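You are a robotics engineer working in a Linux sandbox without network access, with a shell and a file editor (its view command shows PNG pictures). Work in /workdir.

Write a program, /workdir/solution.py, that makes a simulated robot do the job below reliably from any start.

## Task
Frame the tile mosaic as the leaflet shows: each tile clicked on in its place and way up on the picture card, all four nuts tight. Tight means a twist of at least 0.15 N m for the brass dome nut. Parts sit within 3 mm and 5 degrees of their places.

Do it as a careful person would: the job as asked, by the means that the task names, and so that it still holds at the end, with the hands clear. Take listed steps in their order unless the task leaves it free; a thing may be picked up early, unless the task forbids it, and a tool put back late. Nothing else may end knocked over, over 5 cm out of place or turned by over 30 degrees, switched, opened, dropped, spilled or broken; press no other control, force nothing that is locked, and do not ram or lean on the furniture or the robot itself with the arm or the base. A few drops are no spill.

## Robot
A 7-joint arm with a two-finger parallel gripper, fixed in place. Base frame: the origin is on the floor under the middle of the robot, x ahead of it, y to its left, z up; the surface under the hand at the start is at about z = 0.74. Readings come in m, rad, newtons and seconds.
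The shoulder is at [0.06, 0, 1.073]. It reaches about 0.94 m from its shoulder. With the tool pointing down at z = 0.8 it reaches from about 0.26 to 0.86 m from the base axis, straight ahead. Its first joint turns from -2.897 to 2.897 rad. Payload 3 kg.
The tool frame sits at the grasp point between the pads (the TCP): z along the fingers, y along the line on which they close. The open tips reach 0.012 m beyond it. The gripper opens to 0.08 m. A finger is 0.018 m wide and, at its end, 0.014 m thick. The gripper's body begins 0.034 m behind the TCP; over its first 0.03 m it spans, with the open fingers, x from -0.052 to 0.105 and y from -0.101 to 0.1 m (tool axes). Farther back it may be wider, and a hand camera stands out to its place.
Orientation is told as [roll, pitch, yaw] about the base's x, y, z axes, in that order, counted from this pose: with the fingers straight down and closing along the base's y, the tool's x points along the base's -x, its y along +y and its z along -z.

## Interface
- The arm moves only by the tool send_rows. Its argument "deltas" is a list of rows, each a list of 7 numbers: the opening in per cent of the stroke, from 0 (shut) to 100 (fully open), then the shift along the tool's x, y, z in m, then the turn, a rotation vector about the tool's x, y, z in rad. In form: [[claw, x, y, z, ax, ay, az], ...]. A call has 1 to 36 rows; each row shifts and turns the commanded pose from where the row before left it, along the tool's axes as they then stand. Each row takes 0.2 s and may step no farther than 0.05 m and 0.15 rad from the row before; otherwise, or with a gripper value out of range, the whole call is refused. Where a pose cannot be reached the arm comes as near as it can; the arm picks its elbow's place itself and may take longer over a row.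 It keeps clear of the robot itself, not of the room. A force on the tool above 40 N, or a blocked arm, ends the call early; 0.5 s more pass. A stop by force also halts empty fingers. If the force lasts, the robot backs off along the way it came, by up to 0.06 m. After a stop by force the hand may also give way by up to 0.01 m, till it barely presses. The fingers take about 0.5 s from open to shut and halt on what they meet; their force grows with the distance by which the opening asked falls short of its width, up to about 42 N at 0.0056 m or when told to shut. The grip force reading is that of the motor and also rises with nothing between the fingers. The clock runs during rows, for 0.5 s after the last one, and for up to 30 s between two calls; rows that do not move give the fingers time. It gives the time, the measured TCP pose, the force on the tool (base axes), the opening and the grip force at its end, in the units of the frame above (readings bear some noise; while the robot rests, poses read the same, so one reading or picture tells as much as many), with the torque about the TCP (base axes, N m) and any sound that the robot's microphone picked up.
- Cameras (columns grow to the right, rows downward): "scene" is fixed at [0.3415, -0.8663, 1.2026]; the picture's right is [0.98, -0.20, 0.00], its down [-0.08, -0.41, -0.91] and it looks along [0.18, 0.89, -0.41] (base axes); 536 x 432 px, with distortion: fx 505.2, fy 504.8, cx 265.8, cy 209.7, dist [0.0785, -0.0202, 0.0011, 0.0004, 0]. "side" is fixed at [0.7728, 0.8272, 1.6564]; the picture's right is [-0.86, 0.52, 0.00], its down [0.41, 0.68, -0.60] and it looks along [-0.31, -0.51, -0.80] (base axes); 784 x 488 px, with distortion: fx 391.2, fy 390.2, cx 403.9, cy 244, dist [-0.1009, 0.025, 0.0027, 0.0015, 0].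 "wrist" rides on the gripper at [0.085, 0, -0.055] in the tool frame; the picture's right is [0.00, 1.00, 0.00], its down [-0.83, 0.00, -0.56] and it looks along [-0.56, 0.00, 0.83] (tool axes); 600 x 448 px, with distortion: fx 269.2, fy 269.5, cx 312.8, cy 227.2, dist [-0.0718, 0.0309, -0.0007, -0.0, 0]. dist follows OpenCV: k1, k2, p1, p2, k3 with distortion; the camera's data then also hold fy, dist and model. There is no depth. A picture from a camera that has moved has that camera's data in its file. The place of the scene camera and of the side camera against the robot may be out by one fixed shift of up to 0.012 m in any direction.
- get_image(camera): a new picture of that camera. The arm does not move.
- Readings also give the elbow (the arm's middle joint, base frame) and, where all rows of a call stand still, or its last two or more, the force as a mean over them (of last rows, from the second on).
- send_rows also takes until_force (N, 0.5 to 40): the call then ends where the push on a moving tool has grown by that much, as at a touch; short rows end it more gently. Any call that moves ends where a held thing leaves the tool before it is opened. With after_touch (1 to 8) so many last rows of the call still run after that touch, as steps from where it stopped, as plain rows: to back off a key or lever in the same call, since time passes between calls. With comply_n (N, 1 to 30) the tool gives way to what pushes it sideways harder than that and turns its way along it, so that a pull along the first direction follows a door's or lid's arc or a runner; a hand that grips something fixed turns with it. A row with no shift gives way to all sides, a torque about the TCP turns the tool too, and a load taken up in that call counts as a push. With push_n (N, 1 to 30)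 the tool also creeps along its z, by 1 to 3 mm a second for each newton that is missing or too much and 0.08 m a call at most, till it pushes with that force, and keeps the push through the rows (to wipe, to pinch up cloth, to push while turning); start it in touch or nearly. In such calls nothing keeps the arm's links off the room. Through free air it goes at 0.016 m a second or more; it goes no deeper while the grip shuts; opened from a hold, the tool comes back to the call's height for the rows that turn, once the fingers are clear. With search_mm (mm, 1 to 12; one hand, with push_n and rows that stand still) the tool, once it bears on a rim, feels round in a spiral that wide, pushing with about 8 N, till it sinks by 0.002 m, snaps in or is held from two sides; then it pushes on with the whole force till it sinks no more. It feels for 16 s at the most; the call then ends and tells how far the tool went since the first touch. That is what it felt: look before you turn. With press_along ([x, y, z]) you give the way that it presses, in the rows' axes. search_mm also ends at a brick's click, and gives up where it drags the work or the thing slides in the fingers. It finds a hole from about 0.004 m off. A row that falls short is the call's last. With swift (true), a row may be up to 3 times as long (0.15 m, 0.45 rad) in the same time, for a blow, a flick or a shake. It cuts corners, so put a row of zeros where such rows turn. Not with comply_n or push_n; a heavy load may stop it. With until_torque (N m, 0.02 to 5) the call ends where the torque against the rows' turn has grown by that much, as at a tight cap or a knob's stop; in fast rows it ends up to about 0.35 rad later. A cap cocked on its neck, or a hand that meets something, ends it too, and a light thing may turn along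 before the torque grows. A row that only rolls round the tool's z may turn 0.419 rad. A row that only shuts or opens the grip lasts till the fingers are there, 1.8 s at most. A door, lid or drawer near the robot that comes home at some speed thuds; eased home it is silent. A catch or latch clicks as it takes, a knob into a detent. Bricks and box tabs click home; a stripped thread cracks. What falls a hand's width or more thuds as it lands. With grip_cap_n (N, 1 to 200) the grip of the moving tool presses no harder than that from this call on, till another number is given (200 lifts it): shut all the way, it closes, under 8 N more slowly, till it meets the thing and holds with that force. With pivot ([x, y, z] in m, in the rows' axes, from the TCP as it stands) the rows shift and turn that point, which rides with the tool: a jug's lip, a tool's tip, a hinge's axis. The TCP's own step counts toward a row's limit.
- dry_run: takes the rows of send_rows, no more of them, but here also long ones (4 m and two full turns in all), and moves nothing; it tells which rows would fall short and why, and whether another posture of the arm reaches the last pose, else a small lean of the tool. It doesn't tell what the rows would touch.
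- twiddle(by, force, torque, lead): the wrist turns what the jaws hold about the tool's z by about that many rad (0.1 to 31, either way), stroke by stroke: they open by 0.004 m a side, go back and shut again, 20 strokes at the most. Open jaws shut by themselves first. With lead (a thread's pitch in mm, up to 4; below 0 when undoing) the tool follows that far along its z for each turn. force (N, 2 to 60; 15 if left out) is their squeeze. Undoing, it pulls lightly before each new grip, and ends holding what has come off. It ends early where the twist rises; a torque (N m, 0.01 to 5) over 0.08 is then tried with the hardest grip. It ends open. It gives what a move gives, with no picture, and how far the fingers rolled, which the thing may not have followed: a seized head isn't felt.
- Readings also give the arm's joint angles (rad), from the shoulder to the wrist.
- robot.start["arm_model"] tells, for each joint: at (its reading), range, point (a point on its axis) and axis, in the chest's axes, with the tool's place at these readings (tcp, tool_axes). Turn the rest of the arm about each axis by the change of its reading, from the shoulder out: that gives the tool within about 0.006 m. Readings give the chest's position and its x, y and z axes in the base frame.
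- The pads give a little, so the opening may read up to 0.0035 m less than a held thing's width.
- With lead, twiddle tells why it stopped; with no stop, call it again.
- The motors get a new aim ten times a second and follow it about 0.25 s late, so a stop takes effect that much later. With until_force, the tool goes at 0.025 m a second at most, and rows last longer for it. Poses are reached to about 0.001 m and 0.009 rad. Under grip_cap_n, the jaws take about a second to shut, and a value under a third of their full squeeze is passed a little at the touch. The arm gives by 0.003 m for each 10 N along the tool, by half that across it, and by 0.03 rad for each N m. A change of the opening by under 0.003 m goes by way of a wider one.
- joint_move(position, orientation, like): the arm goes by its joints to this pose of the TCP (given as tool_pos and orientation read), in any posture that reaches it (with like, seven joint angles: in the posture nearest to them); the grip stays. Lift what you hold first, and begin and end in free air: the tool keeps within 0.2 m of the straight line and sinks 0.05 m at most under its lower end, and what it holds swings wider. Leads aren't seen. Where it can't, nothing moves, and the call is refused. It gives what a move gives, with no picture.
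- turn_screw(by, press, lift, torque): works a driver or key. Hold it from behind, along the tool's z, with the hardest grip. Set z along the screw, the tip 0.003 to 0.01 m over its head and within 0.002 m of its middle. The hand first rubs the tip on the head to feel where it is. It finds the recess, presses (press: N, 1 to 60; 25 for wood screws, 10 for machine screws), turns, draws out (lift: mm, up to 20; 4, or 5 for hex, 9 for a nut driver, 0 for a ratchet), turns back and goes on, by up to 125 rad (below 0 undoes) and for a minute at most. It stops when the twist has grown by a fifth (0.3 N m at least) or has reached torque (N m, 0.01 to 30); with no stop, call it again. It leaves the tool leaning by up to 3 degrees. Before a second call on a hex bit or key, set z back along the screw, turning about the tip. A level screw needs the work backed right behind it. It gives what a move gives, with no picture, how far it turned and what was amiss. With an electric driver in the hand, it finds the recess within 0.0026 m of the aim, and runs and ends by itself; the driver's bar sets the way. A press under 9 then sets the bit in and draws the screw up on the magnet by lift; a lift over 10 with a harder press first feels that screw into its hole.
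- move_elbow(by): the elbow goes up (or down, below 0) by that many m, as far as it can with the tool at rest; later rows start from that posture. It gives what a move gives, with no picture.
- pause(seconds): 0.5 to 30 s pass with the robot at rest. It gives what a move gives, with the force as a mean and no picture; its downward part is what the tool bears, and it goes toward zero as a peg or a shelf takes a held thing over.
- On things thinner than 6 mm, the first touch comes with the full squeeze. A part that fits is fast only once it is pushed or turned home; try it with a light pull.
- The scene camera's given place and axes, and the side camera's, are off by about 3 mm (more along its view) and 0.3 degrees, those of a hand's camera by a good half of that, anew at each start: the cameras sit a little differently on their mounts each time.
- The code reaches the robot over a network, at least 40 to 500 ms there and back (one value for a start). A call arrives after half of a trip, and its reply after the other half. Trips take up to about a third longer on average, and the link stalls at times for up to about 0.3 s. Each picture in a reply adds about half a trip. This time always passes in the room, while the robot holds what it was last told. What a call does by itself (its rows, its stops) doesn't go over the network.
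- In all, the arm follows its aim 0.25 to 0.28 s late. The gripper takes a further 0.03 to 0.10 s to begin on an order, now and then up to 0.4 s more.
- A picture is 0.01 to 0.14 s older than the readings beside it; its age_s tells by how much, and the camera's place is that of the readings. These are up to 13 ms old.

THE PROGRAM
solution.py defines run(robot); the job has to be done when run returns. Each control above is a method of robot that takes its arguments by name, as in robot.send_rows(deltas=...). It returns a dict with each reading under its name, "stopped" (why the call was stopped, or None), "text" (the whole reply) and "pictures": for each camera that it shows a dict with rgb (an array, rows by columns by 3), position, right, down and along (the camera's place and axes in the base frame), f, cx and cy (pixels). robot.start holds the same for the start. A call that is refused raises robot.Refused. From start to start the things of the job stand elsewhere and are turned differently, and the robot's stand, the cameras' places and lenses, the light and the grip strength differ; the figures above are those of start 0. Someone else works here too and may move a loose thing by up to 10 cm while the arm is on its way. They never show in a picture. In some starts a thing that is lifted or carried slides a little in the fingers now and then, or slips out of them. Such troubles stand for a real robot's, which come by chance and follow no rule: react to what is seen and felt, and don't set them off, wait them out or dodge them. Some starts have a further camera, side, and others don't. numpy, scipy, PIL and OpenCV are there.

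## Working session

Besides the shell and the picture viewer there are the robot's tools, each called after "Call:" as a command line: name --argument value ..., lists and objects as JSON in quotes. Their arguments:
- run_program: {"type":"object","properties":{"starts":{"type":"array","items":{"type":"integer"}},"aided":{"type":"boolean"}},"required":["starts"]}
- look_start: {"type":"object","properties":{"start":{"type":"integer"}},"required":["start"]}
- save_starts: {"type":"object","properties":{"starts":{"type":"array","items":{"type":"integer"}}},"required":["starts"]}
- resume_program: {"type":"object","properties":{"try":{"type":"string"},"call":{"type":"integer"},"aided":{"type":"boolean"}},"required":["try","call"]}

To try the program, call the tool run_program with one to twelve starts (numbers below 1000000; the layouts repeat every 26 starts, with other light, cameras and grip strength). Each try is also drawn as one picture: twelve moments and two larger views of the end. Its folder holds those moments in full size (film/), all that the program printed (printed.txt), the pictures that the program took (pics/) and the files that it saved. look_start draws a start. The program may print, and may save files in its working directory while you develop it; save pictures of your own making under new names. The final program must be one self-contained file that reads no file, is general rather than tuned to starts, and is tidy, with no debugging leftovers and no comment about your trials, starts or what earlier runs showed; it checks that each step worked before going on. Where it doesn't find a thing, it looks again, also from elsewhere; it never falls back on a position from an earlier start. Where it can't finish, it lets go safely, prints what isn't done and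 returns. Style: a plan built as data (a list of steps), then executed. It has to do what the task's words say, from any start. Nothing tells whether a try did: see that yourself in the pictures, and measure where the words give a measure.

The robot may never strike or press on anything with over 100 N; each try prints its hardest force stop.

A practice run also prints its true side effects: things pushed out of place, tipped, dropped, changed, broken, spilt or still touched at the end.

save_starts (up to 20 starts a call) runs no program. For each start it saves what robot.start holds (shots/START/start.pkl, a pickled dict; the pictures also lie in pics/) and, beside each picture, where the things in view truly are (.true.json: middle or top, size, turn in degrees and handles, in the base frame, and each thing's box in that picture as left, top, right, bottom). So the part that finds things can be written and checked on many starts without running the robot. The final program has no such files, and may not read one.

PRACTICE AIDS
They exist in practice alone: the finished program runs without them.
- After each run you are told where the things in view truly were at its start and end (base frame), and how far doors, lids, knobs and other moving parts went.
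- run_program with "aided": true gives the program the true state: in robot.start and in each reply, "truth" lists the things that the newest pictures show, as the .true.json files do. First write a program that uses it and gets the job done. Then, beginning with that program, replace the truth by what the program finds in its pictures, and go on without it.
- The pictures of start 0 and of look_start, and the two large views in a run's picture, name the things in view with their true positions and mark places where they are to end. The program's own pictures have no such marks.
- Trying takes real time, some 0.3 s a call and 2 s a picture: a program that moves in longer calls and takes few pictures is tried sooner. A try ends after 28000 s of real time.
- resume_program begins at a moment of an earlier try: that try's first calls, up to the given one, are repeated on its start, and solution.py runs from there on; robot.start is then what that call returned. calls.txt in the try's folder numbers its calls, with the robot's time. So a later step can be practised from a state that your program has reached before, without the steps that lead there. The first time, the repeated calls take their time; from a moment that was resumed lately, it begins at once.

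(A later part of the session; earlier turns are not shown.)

View /workdir/v/a.png

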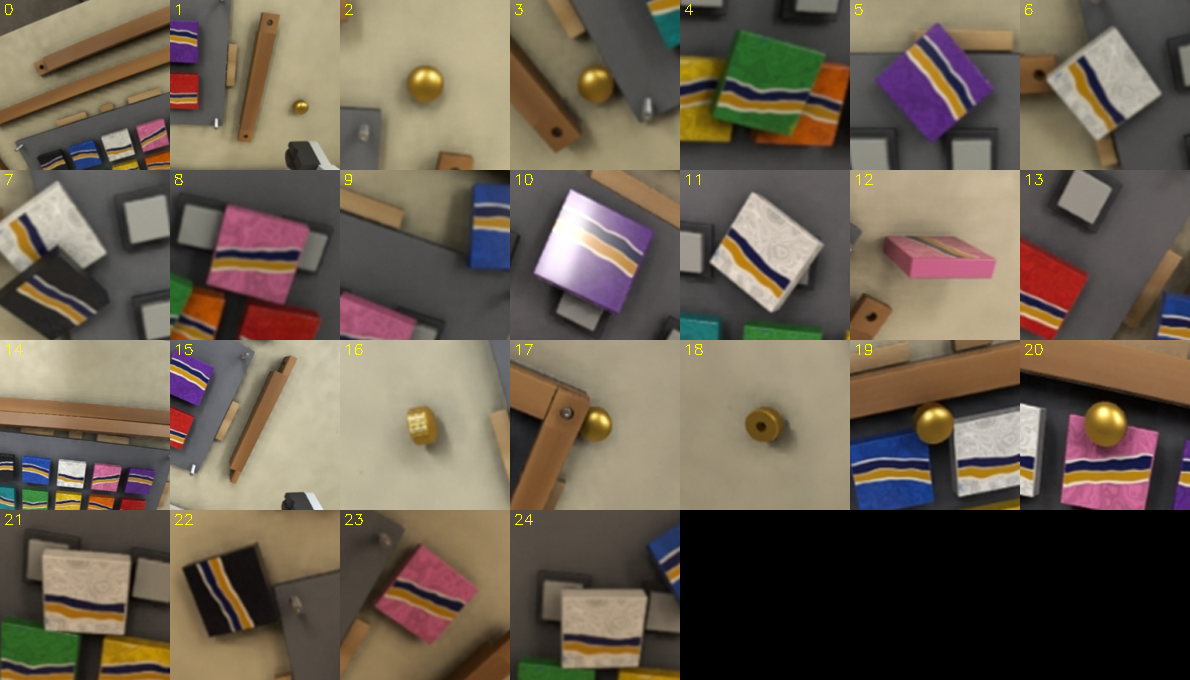

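```bash
cd /workdir && cat mk.sh && wc -l src/*.py && cat src/a_base.py src/b_view.py
```

```text
#!/bin/bash
# builds solution.py (with dev hooks unless "final")
cd /workdir; cat src/[a-y]_*.py > core.py
if [ "$1" == final ]; then cp core.py solution.py; else cat core.py src/z_dev.py $1 > solution.py; fi
  248 src/a_base.py
  205 src/b_view.py
  202 src/c_spot.py
  155 src/d_arm.py
  121 src/e_bench.py
  146 src/f_grasp.py
  412 src/g_job.py
   48 src/h_plan.py
   61 src/z_dev.py
 1598 total
"""Frame the tile mosaic: click the tiles on as the picture card shows, lay the rails, tighten the nuts.

All seeing is done with the wrist camera. Things are spotted in top-down resamplings of its pictures and then
measured by fitting their edges. Poses are 4 x 4 matrices; a part's origin is the middle of its underside.
"""
import itertools
from dataclasses import dataclass

import cv2
import numpy as np
from scipy.optimize import linear_sum_assignment
from scipy.spatial.transform import Rotation


# ---------------------------------------------------------------- geometry

def pose(position=(0, 0, 0), turn=(0, 0, 0)):
    """Pose from a position and a rotation vector or matrix."""
    result = np.eye(4)
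    result[:3, :3] = turn if np.ndim(turn) == 2 else Rotation.from_rotvec(turn).as_matrix()
    result[:3, 3] = position
    return result


def flat_pose(x, y, z, yaw=0.0):
    return pose((x, y, z), (0, 0, yaw))


def nudge(change):
    return pose(change[:3], change[3:6])


def raised(frame, height):
    return pose((0, 0, height)) @ frame


def inverse(frame):
    return pose(-frame[:3, :3].T @ frame[:3, 3], frame[:3, :3].T)


def apply(frame, points):
    return np.asarray(points) @ frame[:3, :3].T + frame[:3, 3]


def turn_of(frame):
    return Rotation.from_matrix(frame[:3, :3]).as_rotvec()


def yaw_of(frame):
    return np.arctan2(frame[1, 0], frame[0, 0])


def tilt_of(frame):
    return np.arccos(np.clip(frame[2, 2], -1, 1))


def wrap(angle, period=2 * np.pi):
    return (angle + period / 2) % period - period / 2


def apart(a, b):
    """Horizontal distance between two poses."""
    return np.hypot(*(a[:2, 3] - b[:2, 3]))


def unit(vectors):
    return vectors / (np.linalg.norm(vectors, axis=-1, keepdims=True) + 1e-12)


def lattice(*axes):
    """All combinations of the values given for each coordinate, one to a row."""
    return np.stack(np.meshgrid(*axes, indexing="ij"), -1).reshape(-1, len(axes))


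def span(half, step):
    """Values a step apart from -half to half, with zero among them."""
    count = int(round(half / step))
    return np.arange(-count, count + 1) * step


# ---------------------------------------------------------------- the robot

SHOULDER = np.array([0.06, 0.0, 1.073])
ARM_FOLDED, ARM_LENGTH = 0.213, 0.7194      # shoulder to wrist
WRIST_BACK, WRIST_ASIDE = 0.207, 0.088
ROLL_RANGE = (-2.07, 3.64)          # of the hand about its axis, from where the camera faces the arm
TOOL_DOWN = np.diag([-1.0, 1.0, -1.0])
STROKE = 0.08
TIP, FINGER_WIDTH, FINGER_THICKNESS = 0.012, 0.018, 0.0145
GENTLE_GRIP, FULL_GRIP = 24, 200            # N
LEAST_OPENING = 0.0033                      # the jaws make a smaller change by way of a much wider one
CAMERA_TILT = 0.597
CAMERA = pose((0.085, 0, -0.055), (0, -CAMERA_TILT, 0)) @ pose(turn=(0, 0, np.pi / 2))
HAND = np.vstack([lattice([-0.035, 0.035], [-0.102, -0.05, 0, 0.05, 0.102], [-0.034, -0.11]),
                  lattice([-0.052, 0.07, 0.105], [-0.03, 0, 0.03], [-0.034, -0.08])])


# ---------------------------------------------------------------- the kit

TABLE_GUESS = 0.74
BOARD_SIZE = (0.39, 0.192, 0.012)
PITCH, STUD_SIDE, SEAT_HEIGHT, STUD_TOP = 0.066, 0.024, 0.018, 0.024
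STUDS = [(PITCH * (column - 2), PITCH * (0.5 - row)) for row in range(2) for column in range(5)]
BOLT_X, BOLT_Y, BOLT_TOP = 0.184, 0.085, 0.041
BOLTS = [(-BOLT_X, -BOLT_Y), (BOLT_X, BOLT_Y), (BOLT_X, -BOLT_Y), (-BOLT_X, BOLT_Y)]
TILE_SIDE, TILE_HEIGHT = 0.05, 0.012
RAIL_WIDTH, RAIL_HEIGHT, HOLE_RADIUS = 0.022, 0.02, 0.004
NUT_PROFILE = [(0.0105, 0), (0.0109, 0.0004)] + [(0.0109 * np.cos(a), 0.01 + 0.005 * np.sin(a))
                                                 for a in np.linspace(0, np.pi / 2, 7)]
THREAD_PITCH, THREAD_LENGTH = 0.001, 0.006


def prism_edges(profile, width, step, bevel):
    """Samples on the bevelled edges of an anticlockwise (x, z) profile drawn out along y.

    Each holds a point, its tangent and the normals of the two faces that meet there.
    """
    corners = [np.array([x, 0, z]) for x, z in profile]
    across = np.array([0, 1.0, 0])
    samples = []

    def add(start, end, normal, other):
        length = np.linalg.norm(end - start)
        for share in np.linspace(0.002 / length, 1 - 0.002 / length, max(2, int(length / step))):
            samples.append([start + share * (end - start) - bevel * (normal + other), unit(end - start), normal, other])

    for before, here, after in zip(np.roll(corners, 1, 0), corners, np.roll(corners, -1, 0)):
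        normal, previous = np.cross(across, unit(after - here)), np.cross(across, unit(here - before))
        for side in (-across, across):
            add(here + side * width / 2, after + side * width / 2, normal, side)
        if previous @ (after - here) < 0:
            add(here - across * width / 2, here + across * width / 2, normal, previous)
    return np.array(samples)


def block_edges(size, step):
    x, z = size[0] / 2, size[2]
    return prism_edges([(-x, 0), (x, 0), (x, z), (-x, z)], size[1], step, 0.0003)


def hole_edges(x, z, up):
    angles = np.linspace(0, 2 * np.pi, 16, endpoint=False)
    return np.array([[(x + HOLE_RADIUS * np.cos(a), HOLE_RADIUS * np.sin(a), z), (-np.sin(a), np.cos(a), 0),
                      (0, 0, up), (0, 0, -up)] for a in angles])


def moved_edges(frame, edges):
    moved = edges @ frame[:3, :3].T
    moved[:, 0] += frame[:3, 3]
    return moved


@dataclass(eq=False)
class Kind:
    """A kind of part: its outer size, its solid as (centre, size) blocks, and its edges (None if it is round)."""
    name: str
    size: tuple
    blocks: list
    edges: np.ndarray
    grip_depths: tuple      # how far below its top the finger tips may take it, the best first
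    count: int


def rail_kind(name, length, laps_low):
    end, step, half = length / 2, length / 2 - RAIL_WIDTH, RAIL_HEIGHT / 2
    profile = [(-end, 0), (end, 0), (end, half), (step, half), (step, RAIL_HEIGHT), (-step, RAIL_HEIGHT),
               (-step, half), (-end, half)]
    holes = [hole_edges(x, z, up) for x in (RAIL_WIDTH / 2 - end, end - RAIL_WIDTH / 2)
             for z, up in ((half, 1), (0, -1))]
    edges = np.vstack([prism_edges(profile, RAIL_WIDTH, 0.005, 0.0001)] + holes)
    if not laps_low:
        edges = moved_edges(pose((0, 0, RAIL_HEIGHT), (np.pi, 0, 0)), edges)
    blocks = [((0, 0, half), (2 * step, RAIL_WIDTH, RAIL_HEIGHT)),
              ((0, 0, half / 2 if laps_low else 1.5 * half), (length, RAIL_WIDTH, half))]
    return Kind(name, (length, RAIL_WIDTH, RAIL_HEIGHT), blocks, edges, (0.011, 0.007), 2)


TILE_SIZE = (TILE_SIDE, TILE_SIDE, TILE_HEIGHT)
TILE = Kind("tile", TILE_SIZE, [((0, 0, TILE_HEIGHT / 2), TILE_SIZE)], block_edges(TILE_SIZE, 0.003), (0.008,), 10)
LONG_RAIL = rail_kind("long rail", BOARD_SIZE[0], laps_low=True)
SHORT_RAIL = rail_kind("short rail", BOARD_SIZE[1], laps_low=False)
RAILS = (LONG_RAIL, SHORT_RAIL)
NUT = Kind("nut", (0.022, 0.022, 0.015), [((0, 0, 0.007), (0.02, 0.02, 0.014))], None, (0.012,), 4)
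NUT_SKIN = np.array([(r * np.cos(a), r * np.sin(a), z) for r, z in NUT_PROFILE
                     for a in np.linspace(0, 2 * np.pi, 72, endpoint=False)])
KINDS = (LONG_RAIL, SHORT_RAIL, TILE, NUT)
BOARD_EDGES = block_edges(BOARD_SIZE, 0.008)
STUD_EDGES = block_edges((STUD_SIDE, STUD_SIDE, STUD_TOP - SEAT_HEIGHT), 0.004)


@dataclass(eq=False)
class Part:
    """A part, its pose, how well a picture bore that out and, for a tile, its cell on the card."""
    kind: Kind
    pose: np.ndarray
    quality: float = 1.0
    cell: int = None

    def moved(self, frame):
        return Part(self.kind, frame @ self.pose, self.quality, self.cell)

    def footprint(self, margin=0.0):
        """Points spread over its underside, made wider by the margin."""
        halves = np.array(self.kind.size[:2]) / 2 + margin
        return apply(self.pose, lattice(*(np.linspace(-half, half, int(half / 0.005) + 2) for half in halves), [0]))

    def solid(self):
        return [(self.pose @ pose(centre), np.array(size) / 2) for centre, size in self.kind.blocks]

    def middle(self):
        return apply(self.pose, (0, 0, self.kind.size[2] / 2))


@dataclass(eq=False)
class Place:
    """Where a part belongs, in the board's frame, and how far above that it first meets its stud or bolts."""
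    name: str
    kind: Kind
    seat: np.ndarray
    lead: float
    cell: int = None

    def takes(self, part):
        return part.kind is self.kind and part.cell == self.cell


def distance_to(solid, points):
    """Distance of each point from the nearest of the (pose, half size) blocks."""
    nearest = np.full(np.shape(points)[:-1], 1.0)
    for frame, half in solid:
        outside = np.maximum(np.abs(apply(inverse(frame), points)) - half, 0)
        nearest = np.minimum(nearest, np.linalg.norm(outside, axis=-1))
    return nearest


def hidden_by(solid, eye, points):
    """Which of the points lie behind one of the blocks, as seen from the eye."""
    hidden = np.zeros(len(points), bool)
    for frame, half in solid:
        local = inverse(frame)
        start = apply(local, eye)
        way = apply(local, points) - start + 1e-12
        low, high = (0.0004 - half - start) / way, (half - 0.0004 - start) / way
        enter, leave = np.minimum(low, high).max(1), np.maximum(low, high).min(1)
        hidden |= (enter < leave) & (enter < 1) & (leave > 0)
    return hidden


# ---------------------------------------------------------------- pictures

class Eye:
    """Calibration of the wrist camera: its true mount, and the shift of its reported place against the tool's."""

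    def __init__(self):
        self.mount = CAMERA
        self.shifts = []
        self.shift = np.zeros(3)

    def view(self, picture, reading):
        view = View(self, picture, reading["width"])
        self.shifts.append((view.reported @ inverse(CAMERA))[:3, 3] - reading["tool_pos"])
        self.shift = np.median(self.shifts, axis=0)
        return view


def read_pixels(image, pixels):
    """The image, interpolated at pixel coordinates of any shape."""
    flat = np.clip(pixels, -1e4, 1e4).reshape(-1, 2).astype(np.float32)
    padded = np.pad(flat, ((0, -len(flat) % 1024), (0, 0))).reshape(-1, 1024, 2)
    values = cv2.remap(image, padded, None, cv2.INTER_LINEAR, borderMode=cv2.BORDER_REPLICATE)
    return values.reshape(-1, *image.shape[2:])[:len(flat)].reshape(pixels.shape[:-1] + image.shape[2:])


class View:
    """One picture of the wrist camera."""

    def __init__(self, eye, picture, opening):
        self.eye = eye
        self.rgb = np.asarray(picture["rgb"], np.float32)
        u, _, vt = np.linalg.svd(np.array([picture["right"], picture["down"], picture["along"]], float).T)
        self.reported = pose(picture["position"], u @ vt)
        self.focal = np.array([picture["f"], picture.get("fy", picture["f"])])
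        self.centre = np.array([picture["cx"], picture["cy"]])
        self.distortion = np.array(picture.get("dist", np.zeros(5)), float)
        smooth = cv2.GaussianBlur(16 * np.sqrt(self.rgb), (0, 0), 0.6)
        self.slopes = [cv2.Scharr(smooth, -1, dx, 1 - dx, scale=1 / 32) for dx in (1, 0)]
        self.clear = self.clear_of_hand(opening)

    @property
    def tool(self):
        return pose(-self.eye.shift) @ self.reported @ inverse(CAMERA)

    @property
    def camera(self):
        return self.tool @ self.eye.mount

    def clear_of_hand(self, opening):
        """Mask of the pixels that neither the fingers nor the gripper's body cover."""
        mask = np.zeros(self.rgb.shape[:2], np.uint8)
        mask[3:-3, 4:-3] = 1
        to_camera = inverse(self.eye.mount)
        inner = opening / 2 + 0.0015
        pieces = [lattice([-0.009, 0.009], [inner, inner + 0.0135], [0.0125, -0.011]),
                  np.vstack([lattice([-0.0105, 0.0105], [inner + 0.002, inner + 0.016], [-0.009]),
                             lattice([-0.012, 0.012], [inner + 0.003, inner + 0.028], [-0.024, -0.04])])]
        for piece, side in itertools.product(pieces, (1, -1)):
            corners = self.pixels(apply(to_camera, piece * (1, side, 1)))
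            cv2.fillConvexPoly(mask, cv2.convexHull(np.round(corners).astype(np.int32)), 0)
        mask[int(self.pixels(apply(to_camera, (0.019, 0, -0.034)))[1]):] = 0
        return mask

    def pixels(self, points):
        """Pixels of points given in the camera's frame."""
        depth = np.maximum(points[..., 2], 1e-3)
        x, y = points[..., 0] / depth, points[..., 1] / depth
        k1, k2, p1, p2, k3 = self.distortion
        r = np.minimum(x * x + y * y, 4.0)
        scale = 1 + r * (k1 + r * (k2 + r * k3))
        bent = [x * scale + 2 * p1 * x * y + p2 * (r + 2 * x * x), y * scale + p1 * (r + 2 * y * y) + 2 * p2 * x * y]
        return np.stack(bent, -1) * self.focal + self.centre

    def project(self, points):
        return self.pixels(apply(inverse(self.camera), points))

    def shows(self, pixels):
        return read_pixels(self.clear, np.round(pixels)) > 0

    def sees(self, points):
        return self.shows(self.project(points))

    def colours(self, points, step):
        """Colours at points about a step apart, and which of the points are in sight."""
        pixels = self.project(points)
        seen = self.shows(pixels)
        ranges = np.linalg.norm(points[seen] - self.camera[:3, 3], axis=-1)
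        spacing = step * self.focal[0] / np.median(ranges) if seen.any() else 1.0
        image = cv2.GaussianBlur(self.rgb, (0, 0), 0.4 * spacing) if spacing > 1.3 else self.rgb
        return read_pixels(image, pixels), seen

    def ray(self, pixels):
        """Directions, in the base frame, of the rays through pixels."""
        matrix = np.array([[self.focal[0], 0, self.centre[0]], [0, self.focal[1], self.centre[1]], [0, 0, 1]])
        ideal = cv2.undistortPoints(np.array(pixels, float).reshape(-1, 1, 2), matrix, self.distortion)[:, 0]
        return unit(np.c_[ideal, np.ones(len(ideal))]) @ self.camera[:3, :3].T


def plane(frame, xs, ys, z):
    """A raster of points at height z in the frame; its rows go with y and its columns with x."""
    return apply(frame, lattice(ys, xs, [z])[:, [1, 0, 2]]).reshape(len(ys), len(xs), 3)


# ---------------------------------------------------------------- measuring by edges

def outline(view, edges, to_camera, solid, creases):
    """The edge samples of a body that the view shows: points in the body's frame and their normals in the picture.

    The solid, in the body's frame too, hides what lies behind it. Without edges the body is a nut.
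    """
    eye = inverse(to_camera)[:3, 3]
    if edges is None:
        angles = np.linspace(0, 2 * np.pi, 48, endpoint=False)
        normals = np.c_[np.cos(angles), np.sin(angles)]
        points = NUT_SKIN[np.argmax(view.pixels(apply(to_camera, NUT_SKIN)) @ normals.T, axis=0)]
    else:
        facing = np.einsum("nfk,nk->nf", edges[:, 2:], unit(eye - edges[:, 0]))
        wanted = (facing.max(1) > 0.03) & ((facing.min(1) < 0.03) | (creases & (facing.min(1) > 0.25)))
        points, tangents = edges[wanted, 0], edges[wanted, 1]
        along = unit(view.pixels(apply(to_camera, points + 1e-4 * tangents)) - view.pixels(apply(to_camera, points)))
        normals = along[:, ::-1] * (1, -1)
    if not len(points):
        return points, normals
    keep = view.shows(view.pixels(apply(to_camera, points))) & ~hidden_by(solid, eye, points)
    return points[keep], normals[keep]


def edge_strength(view, pixels, normals):
    """How sharply the colour changes along the normals."""
    along = normals[..., ::-1] * (1, -1)
    slope = sum(read_pixels(image, pixels + side * along) * normals[..., axis, None]
                for side in (-1.2, 0, 1.2) for axis, image in enumerate(view.slopes))
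    return np.linalg.norm(slope, axis=-1) / 3


def nearest_edges(view, pixels, normals, reach):
    """For each pixel the offset along its normal to the best edge within reach, and whether there is one."""
    offsets = np.linspace(-1, 1, 25) * reach[:, None]
    strength = edge_strength(view, pixels[:, None] + offsets[..., None] * normals[:, None], normals[:, None])
    peaks = (strength[:, 1:-1] >= strength[:, :-2]) & (strength[:, 1:-1] > strength[:, 2:])
    merit = peaks * strength[:, 1:-1] * np.exp(-1.5 * np.linspace(-1, 1, 25)[1:-1] ** 2)
    rows, best = np.arange(len(pixels)), merit.argmax(1) + 1
    near = np.clip(strength - 0.7 * strength[rows, best, None], 0, None)
    near *= np.abs(offsets - offsets[rows, best, None]) < 1.3
    offset = (near * offsets).sum(1) / (near.sum(1) + 1e-9)
    found = (merit.max(1) > 0) & (strength[rows, best] > 3.0)
    return offset, found & view.shows(pixels + offset[:, None] * normals)


def fit_edges(views, edges, to_camera, spread, reaches, solid=()):
    """The parameters that lay a body's edges on those in the views, and the share of them that is confirmed.

    to_camera(parameters, view) is the body's pose in that camera; spread is each parameter's prior deviation from 0;
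    reaches are the distances, in m, over which edges are sought in one round after the other.
    """
    spread = np.array(spread, float)
    free = np.flatnonzero(spread)
    values, support = np.zeros(len(spread)), 0.0
    for reach in reaches:
        matches, sought = [], 0
        for view in views:
            frame = to_camera(values, view)
            points, normals = outline(view, edges, frame, solid, creases=reach < 0.002)
            if len(points):
                seen = apply(frame, points)
                pixels = view.pixels(seen)
                window = np.maximum(reach * view.focal[0] / seen[:, 2], 2.0)
                offset, found = nearest_edges(view, pixels, normals, window)
                target = (pixels * normals).sum(1) + offset
                matches.append((view, points[found], normals[found], target[found], window[found]))
                sought += len(points)
        if sum(len(match[1]) for match in matches) < 12:
            return values, 0.0

        def misses(trial):
            return np.concatenate([(view.pixels(apply(to_camera(trial, view), points)) * normals).sum(1) - target
                                   for view, points, normals, target, _ in matches])

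        scale = 0.25 * np.concatenate([match[4] for match in matches])
        for _ in range(4):
            miss = misses(values)
            slopes = np.array([(misses(values + 1e-5 * step) - miss) / 1e-5 for step in np.eye(len(values))[free]]).T
            weighted = slopes.T / (1 + (miss / scale) ** 2)
            values[free] -= np.linalg.solve(weighted @ slopes + np.diag(spread[free] ** -2),
                                            weighted @ miss + values[free] / spread[free] ** 2)
        support = np.sum(np.abs(misses(values)) < 1.0) / sought
    return values, support


LYING = (0.004, 0.004, 0, 0, 0, 0.1)
LOOSE = (0.004, 0.004, 0.004, 0.1, 0.1, 0.1)


def measure(views, part, spread=LYING, others=(), reaches=(0.004, 0.003, 0.0015, 0.001)):
    """The part with its pose fitted to the views; its quality is the share of its edges that they confirm."""
    local = inverse(part.pose)
    own = [part] if part.kind in RAILS else []
    solid = [(local @ frame, half) for other in [*own, *others] for frame, half in other.solid()]
    if part.kind is NUT:
        spread = (*spread[:3], 0, 0, 0)
    change, support = fit_edges(views, part.kind.edges, lambda x, view: inverse(view.camera) @ part.pose @ nudge(x),
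                                spread, reaches, solid)
    return Part(part.kind, part.pose @ nudge(change), support, part.cell)
```

```bash
cd /workdir && cat src/c_spot.py src/d_arm.py
```

```text
# ---------------------------------------------------------------- spotting things

CELL = 0.002    # raster of the top-down resamplings


def box_mean(image, width, height=None):
    return cv2.blur(image, (int(width) | 1, int(height or width) | 1), borderType=cv2.BORDER_CONSTANT)


def disc(radius):
    return (np.hypot(*np.meshgrid(span(np.ceil(radius), 1), span(np.ceil(radius), 1))) <= radius).astype(np.uint8)


def peaks(score, floor, radius):
    """Rows and columns of the local maxima above the floor, best first."""
    score = score.copy()
    while score.max() > floor:
        row, column = np.unravel_index(score.argmax(), score.shape)
        yield row, column
        cv2.circle(score, (int(column), int(row)), int(radius), float(floor), -1)


def tint(rgb):
    """Colours as log red over green, log green over blue and log green."""
    logs = np.log(np.maximum(rgb, 0) + 8)
    return np.stack([logs[..., 0] - logs[..., 1], logs[..., 1] - logs[..., 2], logs[..., 1]], -1)


def spot_board(view):
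    """The board's pose by its ten light studs, its y pointing away from the robot; None unless all are in sight."""
    step = 0.003
    xs, ys = view.camera[0, 3] + span(0.6, step), view.camera[1, 3] + span(0.6, step)
    points = plane(np.eye(4), xs, ys, TABLE_GUESS + STUD_TOP)
    rgb, seen = view.colours(points, step)
    light = np.log(rgb.min(-1) + 8)
    inner, middle, outer = (box_mean(light, side) for side in (5, 9, 15))
    response = np.minimum(inner - (225 * outer - 81 * middle) / 144, 0.5) * seen
    response = cv2.dilate(response.astype(np.float32), disc(1))
    best, board = 0.2, None
    for yaw in np.radians(np.arange(0, 180, 1.5)):
        shifts = np.round(apply(flat_pose(0, 0, 0, yaw), np.c_[STUDS, np.zeros(10)]) / step).astype(int)
        layers = np.array([np.roll(response, (-dy, -dx), (0, 1)) for dx, dy, _ in shifts])
        score = np.minimum(layers.mean(0), 2 * layers.min(0)).astype(np.float32)
        score = cv2.blur(score, (3, 3))
        if score.max() > best:
            best = score.max()
            x, y, _ = points[np.unravel_index(score.argmax(), score.shape)]
            away = (x - SHOULDER[0]) * -np.sin(yaw) + y * np.cos(yaw) > 0
            board = flat_pose(x, y, TABLE_GUESS, yaw if away else yaw - np.pi)
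    return board


def read_card(view):
    """The ten cells of the picture card as small upright images, row by row; None if its grey panel is not in sight."""
    side, rim = 33, 4
    panel = lattice(np.arange(2 * side) + 0.5, np.arange(5 * side) + 0.5).reshape(2 * side, 5 * side, 2)[..., ::-1]
    from_middle = np.abs(panel % side - side / 2).max(-1)
    light = cv2.GaussianBlur(view.rgb.min(-1), (0, 0), 0.7)
    to_camera = view.camera[:3, :3]
    best, cells = 1.1, None
    for level in np.arange(50, 200, 8):
        dark = cv2.morphologyEx((light < level).astype(np.uint8), cv2.MORPH_OPEN, disc(1))
        for contour in cv2.findContours(dark, cv2.RETR_LIST, cv2.CHAIN_APPROX_NONE)[0]:
            if cv2.contourArea(contour) < 8000 or not view.shows(contour[:, 0]).all():
                continue
            rays = view.ray(contour[:, 0]) @ to_camera
            hull = cv2.convexHull((view.focal[0] * rays[:, :2] / rays[:, 2:]).astype(np.float32))
            corners = cv2.approxPolyDP(hull, 0.03 * cv2.arcLength(hull, True), True)[:, 0]
            if len(corners) != 4 or cv2.contourArea(corners) < 0.9 * cv2.contourArea(hull):
                continue
            corners = upright_corners(np.c_[corners / view.focal[0], np.ones(4)], to_camera)
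            mapping = cv2.getPerspectiveTransform(np.float32([(0, 0), (5, 0), (5, 2), (0, 2)]) * side, corners)
            ideal = cv2.perspectiveTransform(panel.astype(np.float32), mapping)
            image = read_pixels(cv2.GaussianBlur(view.rgb, (0, 0), 0.6), view.pixels(np.dstack([ideal, np.ones(ideal.shape[:2])])))
            gaps = (from_middle > side / 2 - rim + 1) & (box_mean(np.ones(from_middle.shape), 3) > 0.99)
            unlike = np.linalg.norm(tint(image) - np.median(tint(image)[gaps], axis=0), axis=-1)
            inside = (unlike * (from_middle < side / 2 - rim - 1)).reshape(2, side, 5, side).mean((1, 3))
            contrast = inside.min() / unlike[gaps].mean()
            if contrast > best:
                best = contrast
                cells = [image[r * side + rim:(r + 1) * side - rim, c * side + rim:(c + 1) * side - rim]
                         for r in range(2) for c in range(5)]
    return cells


def upright_corners(rays, to_base):
    """The four rays to an upright rectangle, as ideal picture points from its top left corner clockwise."""
    if np.cross(rays[1] - rays[0], rays[2] - rays[1])[2] < 0:
        rays = rays[::-1]
    heights = unit(rays @ to_base.T)[:, 2]
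    first = np.argmax(heights + np.roll(heights, -1))
    return np.roll(rays, -first, axis=0)[:, :2].astype(np.float32)


class TileMatcher:
    """Compares patches of a top-down resampling with the card's cells, turned every way."""
    REACH = 16
    YAWS = np.radians(np.arange(0, 360, 6))
    HUE_SHARE = 0.45    # how much of a patch's mean colour counts beside its pattern

    def __init__(self, cells):
        offsets = lattice(span(self.REACH, 1), span(self.REACH, 1))[:, ::-1]
        middle = (len(cells[0]) - 1) / 2
        masks, patterns = [], []
        for yaw in self.YAWS:
            local = offsets @ flat_pose(0, 0, 0, yaw)[:2, :2]
            mask = np.abs(local).max(1) < middle - 0.4
            turned = np.array([read_pixels(np.sqrt(cell), middle + local * (1, -1)) for cell in cells])
            means = turned[:, mask].mean(1, keepdims=True)
            masks.append(mask)
            patterns.append(((turned - means) * mask[:, None]).reshape(len(cells), -1))
        self.masks, self.patterns = np.float32(masks), np.float32(patterns)
        self.counts = self.masks.sum(1)
        self.hues = self.hue(np.array([np.sqrt(cell).mean((0, 1)) for cell in cells]))
        self.norms = np.sqrt((self.patterns ** 2).sum(2) / self.counts[:, None] + (self.hues ** 2).sum(1))

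    def hue(self, colour):
        return self.HUE_SHARE * (colour - colour.mean(-1, keepdims=True))

    def compare(self, rgb, rows, columns):
        """Likeness, up to 1, of the patches round these raster points, by point, yaw and cell."""
        padded = np.pad(np.sqrt(np.maximum(rgb, 0)), [(self.REACH, self.REACH)] * 2 + [(0, 0)], "edge")
        windows = np.lib.stride_tricks.sliding_window_view(padded, (2 * self.REACH + 1,) * 2, (0, 1))
        patches = windows[rows, columns].reshape(len(rows), 3, -1)
        means = (patches @ self.masks.T / self.counts).transpose(0, 2, 1)
        variance = (patches ** 2).sum(1) @ self.masks.T / self.counts - (means ** 2).sum(2)
        product = patches.transpose(0, 2, 1).reshape(len(rows), -1) @ self.patterns.reshape(-1, patches[0].size).T
        product = product.reshape(len(rows), len(self.YAWS), -1) / self.counts[:, None] + self.hue(means) @ self.hues.T
        norms = np.sqrt(np.maximum(variance, 0) + (self.hue(means) ** 2).sum(2) + 0.3)
        return product / norms[..., None] / self.norms

    def spot(self, rgb, allowed):
        """(row, column, yaw, likeness, cell) of every tile in the allowed part of the raster."""
        roots = np.sqrt(np.maximum(rgb, 0))
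        busy = (box_mean(roots ** 2, 13) - box_mean(roots, 13) ** 2).sum(-1) > 1.0
        rows, columns = 2 * np.array(np.nonzero((busy & allowed)[::2, ::2]))
        score = np.zeros(allowed.shape, np.float32)
        for start in range(0, len(rows), 2000):
            chunk = rows[start:start + 2000], columns[start:start + 2000]
            score[chunk] = self.compare(rgb, *chunk).max((1, 2))
        for row, column in peaks(score, 0.62, 18):
            near = np.clip(lattice(span(2, 1), span(2, 1)).astype(int) + (row, column), 0, np.array(score.shape) - 1)
            likeness = self.compare(rgb, *near.T)
            best, yaw, cell = np.unravel_index(likeness.argmax(), likeness.shape)
            yield *near[best], self.YAWS[yaw], likeness.max(), cell

    def contradicts(self, view, tile):
        """Whether the view plainly shows another tile at this one's pose, or shows it another way up."""
        steps = span(self.REACH * CELL, CELL)
        rgb, _ = view.colours(plane(tile.pose, steps, steps, TILE_HEIGHT), CELL)
        likeness = self.compare(rgb, [self.REACH], [self.REACH])[0]
        return likeness.max() > max(0.7, likeness[[-1, 0, 1], tile.cell].max() + 0.08)


def spot_rails(tints, seen):
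    """(kind, row, column, yaw, score) of the brown bars in a raster of tints, taken against the table's."""
    brown = np.exp(-(((tints[..., 0] - 0.29) / 0.19) ** 2 + ((tints[..., 1] - 0.25) / 0.3) ** 2) ** 2)
    brown = np.float32(brown * (tints[..., 2] < -0.12) * seen)
    labels = cv2.connectedComponents(cv2.dilate(np.uint8(box_mean(brown, 5) > 0.6), disc(5)))[1]
    for label in range(1, labels.max() + 1):
        spots = np.argwhere(labels == label)
        middle, reach = (spots.min(0) + spots.max(0)) / 2, int(np.hypot(*np.ptp(spots, axis=0)) / 2) + 10
        piece = brown * (labels == label)
        while piece.sum() > 500:
            found = best_bar(piece, np.float32(seen), middle, reach)
            if found[4] < 0.62:
                break
            yield found
            kind, row, column, yaw, _ = found
            bar = cv2.boxPoints(((float(column), float(row)), (kind.size[0] / CELL + 8, 17), float(np.degrees(yaw))))
            cv2.fillConvexPoly(piece, np.round(bar).astype(np.int32), 0)


def best_bar(brown, seen, middle, reach):
    best = (None, 0, 0, 0, 0)
    for yaw in np.radians(np.arange(0, 180, 1.5)):
        turn = flat_pose(0, 0, 0, yaw)[:2, :2]
        to_raster = np.c_[turn, middle[::-1] - turn @ (reach, reach)]
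        level, sight = (cv2.warpAffine(image, to_raster, (2 * reach + 1,) * 2, flags=cv2.INTER_LINEAR | cv2.WARP_INVERSE_MAP)
                        for image in (brown, seen))
        beyond = box_mean(level + 1 - sight, 7, 7)
        core = cv2.GaussianBlur(level, (1, 17), 0, sigmaY=3)
        for kind in RAILS:
            cells = kind.size[0] / CELL
            ends = np.maximum(*(np.roll(beyond, side * int(cells / 2 + 6), 1) for side in (1, -1)))
            score = box_mean(core, cells, 1) - 0.35 * ends + (0.06 if kind is LONG_RAIL else 0)
            if score.max() > best[4]:
                row, column = np.unravel_index(score.argmax(), score.shape)
                best = (kind, *(to_raster @ (column, row, 1))[::-1], yaw, score.max())
    return best


def spot_nuts(tints, allowed):
    """(row, column, score) of the brass discs in a raster of tints, taken against the table's."""
    brass = np.clip((tints[..., 1] - 0.2) / 0.3, 0, 1) * (tints[..., 0] > -0.1) * (tints[..., 0] < 0.45 * tints[..., 1])
    inner = np.pad(disc(5), 7).astype(np.float32)
    ring = (disc(12) - np.pad(disc(8), 4)).astype(np.float32)
    score = cv2.filter2D(np.float32(brass), -1, inner / inner.sum() - 2 * ring / ring.sum()) * allowed
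    for row, column in peaks(score, 0.45, 9):
        yield row, column, score[row, column]


# ---------------------------------------------------------------- the arm

class Trouble(Exception):
    """Something went wrong that a fresh attempt may mend."""


def hand_pose(position, yaw, lean=0.0, bank=0.0):
    """A pose of the tool. At yaw 0 the camera is on the side of -x; a lean swings the fingers toward its side."""
    return pose(position, Rotation.from_euler("xyz", (bank, lean, yaw)).as_matrix() @ TOOL_DOWN)


def hand_angles(tool):
    """Yaw, lean and bank of a pose of the tool."""
    return Rotation.from_matrix(tool[:3, :3] @ TOOL_DOWN).as_euler("xyz")[::-1].copy()


def bearing(point):
    return np.arctan2(point[1] - SHOULDER[1], point[0] - SHOULDER[0])


def unwound(roll):
    middle = np.mean(ROLL_RANGE)
    return middle + wrap(roll - middle)


def roll_of(tool):
    return unwound(hand_angles(tool)[0] - bearing(tool[:3, 3]))


def reach_left(tool):
    """How much of the arm's length the pose leaves to spare; below 0 also where the wrist cannot roll that far."""
    x, y, z = apply(inverse(tool), SHOULDER) + (0, 0, WRIST_BACK)
    stretch = np.hypot(z, np.hypot(x, y) - WRIST_ASIDE)
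    roll = unwound(np.arctan2(y, x))
    if not ROLL_RANGE[0] + 0.15 < roll < ROLL_RANGE[1] - 0.15:
        return -1.0
    return min(ARM_LENGTH - stretch, stretch - ARM_FOLDED)


def in_reach(tool, spare=0.007):
    return reach_left(tool) > spare


def route(start, goal, step=0.04):
    """Poses along the straight line to the goal, bent round the shoulder; the wrist rolls the way its range allows."""
    first, last = (np.r_[end[:3, 3], roll_of(end), hand_angles(end)[1:]] for end in (start, goal))
    count = max(np.linalg.norm(last[:3] - first[:3]) / step, np.linalg.norm(last[3:] - first[3:]) / 0.12)
    states = np.linspace(first, last, int(count) + 2)
    out = states[:, :2] - SHOULDER[:2]
    ranges = np.linalg.norm(out, axis=1, keepdims=True)
    states[:, :2] = SHOULDER[:2] + unit(out) * np.maximum(ranges, min(0.38, ranges[0, 0], ranges[-1, 0]))
    return [hand_pose(state[:3], state[3] + bearing(state), *state[4:]) for state in states[1:]]


class Arm:
    """Motions of the hand. Each is planned from the pose last read, which takes up what the joints' friction left."""

    def __init__(self, robot):
        self.robot = robot
        self.reading = robot.start
        self.claw = 100.0
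        self.clicks = 0     # tiles heard to click on, less those heard to spring off

    @property
    def tool(self):
        return hand_pose(self.reading["tool_pos"], *self.reading["orientation"][::-1])

    @property
    def width(self):
        return self.reading["width"]

    def listen(self, reply):
        heard = str(reply.get("heard"))
        self.clicks += heard.count("snap") - heard.count("pop")
        return reply

    def call(self, control, **arguments):
        """Run one of the robot's controls; returns why it stopped early, if it did."""
        try:
            self.reading = self.listen(getattr(self.robot, control)(**arguments))
        except self.robot.Refused as refusal:
            raise Trouble(f"the robot refused a move ({refusal})") from None
        return self.reading["stopped"]

    def still(self, count):
        return [[self.claw, 0, 0, 0, 0, 0, 0]] * count

    def follow(self, poses, rest=0, **options):
        """Pass through the poses, then rest for some rows; returns why it stopped early, if it did."""
        rows = []
        for here, there in zip([self.tool, *poses], poses):
            change = inverse(here) @ there
            count = int(max(np.linalg.norm(change[:3, 3]) / 0.048, np.linalg.norm(turn_of(change)) / 0.145)) + 1
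            shift, turn = change[:3, 3] / count, turn_of(change) / count
            rows += [[self.claw, *(shift @ pose(turn=k * turn)[:3, :3]).tolist(), *turn.tolist()] for k in range(count)]
        rows += self.still(rest)
        for first in range(0, len(rows), 36):
            stopped = self.call("send_rows", deltas=rows[first:first + 36], **options)
            if stopped:
                return stopped
        return None

    def move(self, *goals, rest=2, step=0.04):
        """Go through free air to one goal after the other."""
        poses = []
        for start, goal in zip([self.tool, *goals], goals):
            poses += poses[-1:] + route(start, goal, step)
        stopped = self.follow(poses, rest)
        miss = inverse(self.tool) @ goals[-1]
        if stopped or np.linalg.norm(miss[:3, 3]) > 0.012 or np.linalg.norm(turn_of(miss)) > 0.06:
            raise Trouble(f"the arm fell short ({stopped or 'out of reach'})")

    def unwind(self):
        """Near its own axis the shoulder may swing round; if it has, go high up and take the plain posture again."""
        if abs(self.reading["joint angles"][2]) < 1.6:
            return
        angle, roll = bearing(self.tool[:3, 3]), np.clip(roll_of(self.tool), -1.0, 2.5)
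        high = hand_pose(SHOULDER + (0.48 * np.cos(angle), 0.48 * np.sin(angle), 0.06), angle + roll)
        self.follow(route(self.tool, raised(self.tool, 0.05)) + route(raised(self.tool, 0.05), high))
        self.call("joint_move", position=high[:3, 3].tolist(), orientation=hand_angles(high)[::-1].tolist(),
                  like=[float(angle), 0.0, 0.0, 1.8, 0.0, 1.3, float(-roll)])

    def settle(self, goal, within=0.0005):
        """Go to a pose nearby and correct the hand's place until it is there."""
        for _ in range(4):
            if (apart(self.tool, goal) < within and abs(self.tool[2, 3] - goal[2, 3]) < 0.0015
                    and abs(wrap(yaw_of(self.tool) - yaw_of(goal))) < 10 * within):
                return
            self.move(goal, step=0.02)

    def sink(self, depth, step, force):
        """Go straight down until the push grows by the force; tells whether it met something."""
        return bool(self.follow(route(self.tool, raised(self.tool, -depth), step), until_force=force))

    def rise(self, height, step=0.01):
        self.move(raised(self.tool, height), rest=0, step=step)

    def roll(self, angle, step, **options):
        """Turn about the tool's axis, following the thread; returns why it stopped early, if it did."""
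        count = int(abs(angle) / step) + 1
        row = [self.claw, 0, 0, float(THREAD_PITCH * angle / (2 * np.pi * count)), 0, 0, float(angle / count)]
        return self.call("send_rows", deltas=[row] * count, **options)

    def set_jaws(self, opening, **options):
        self.claw = float(np.clip(100 * opening / STROKE, 0, 100))
        if self.call("send_rows", deltas=self.still(1), **options):
            self.call("send_rows", deltas=self.still(1))

    def grip(self, force):
        self.set_jaws(0, grip_cap_n=force)

    def picture(self):
        return self.listen(self.robot.get_image(camera="wrist"))["pictures"]["wrist"]
```

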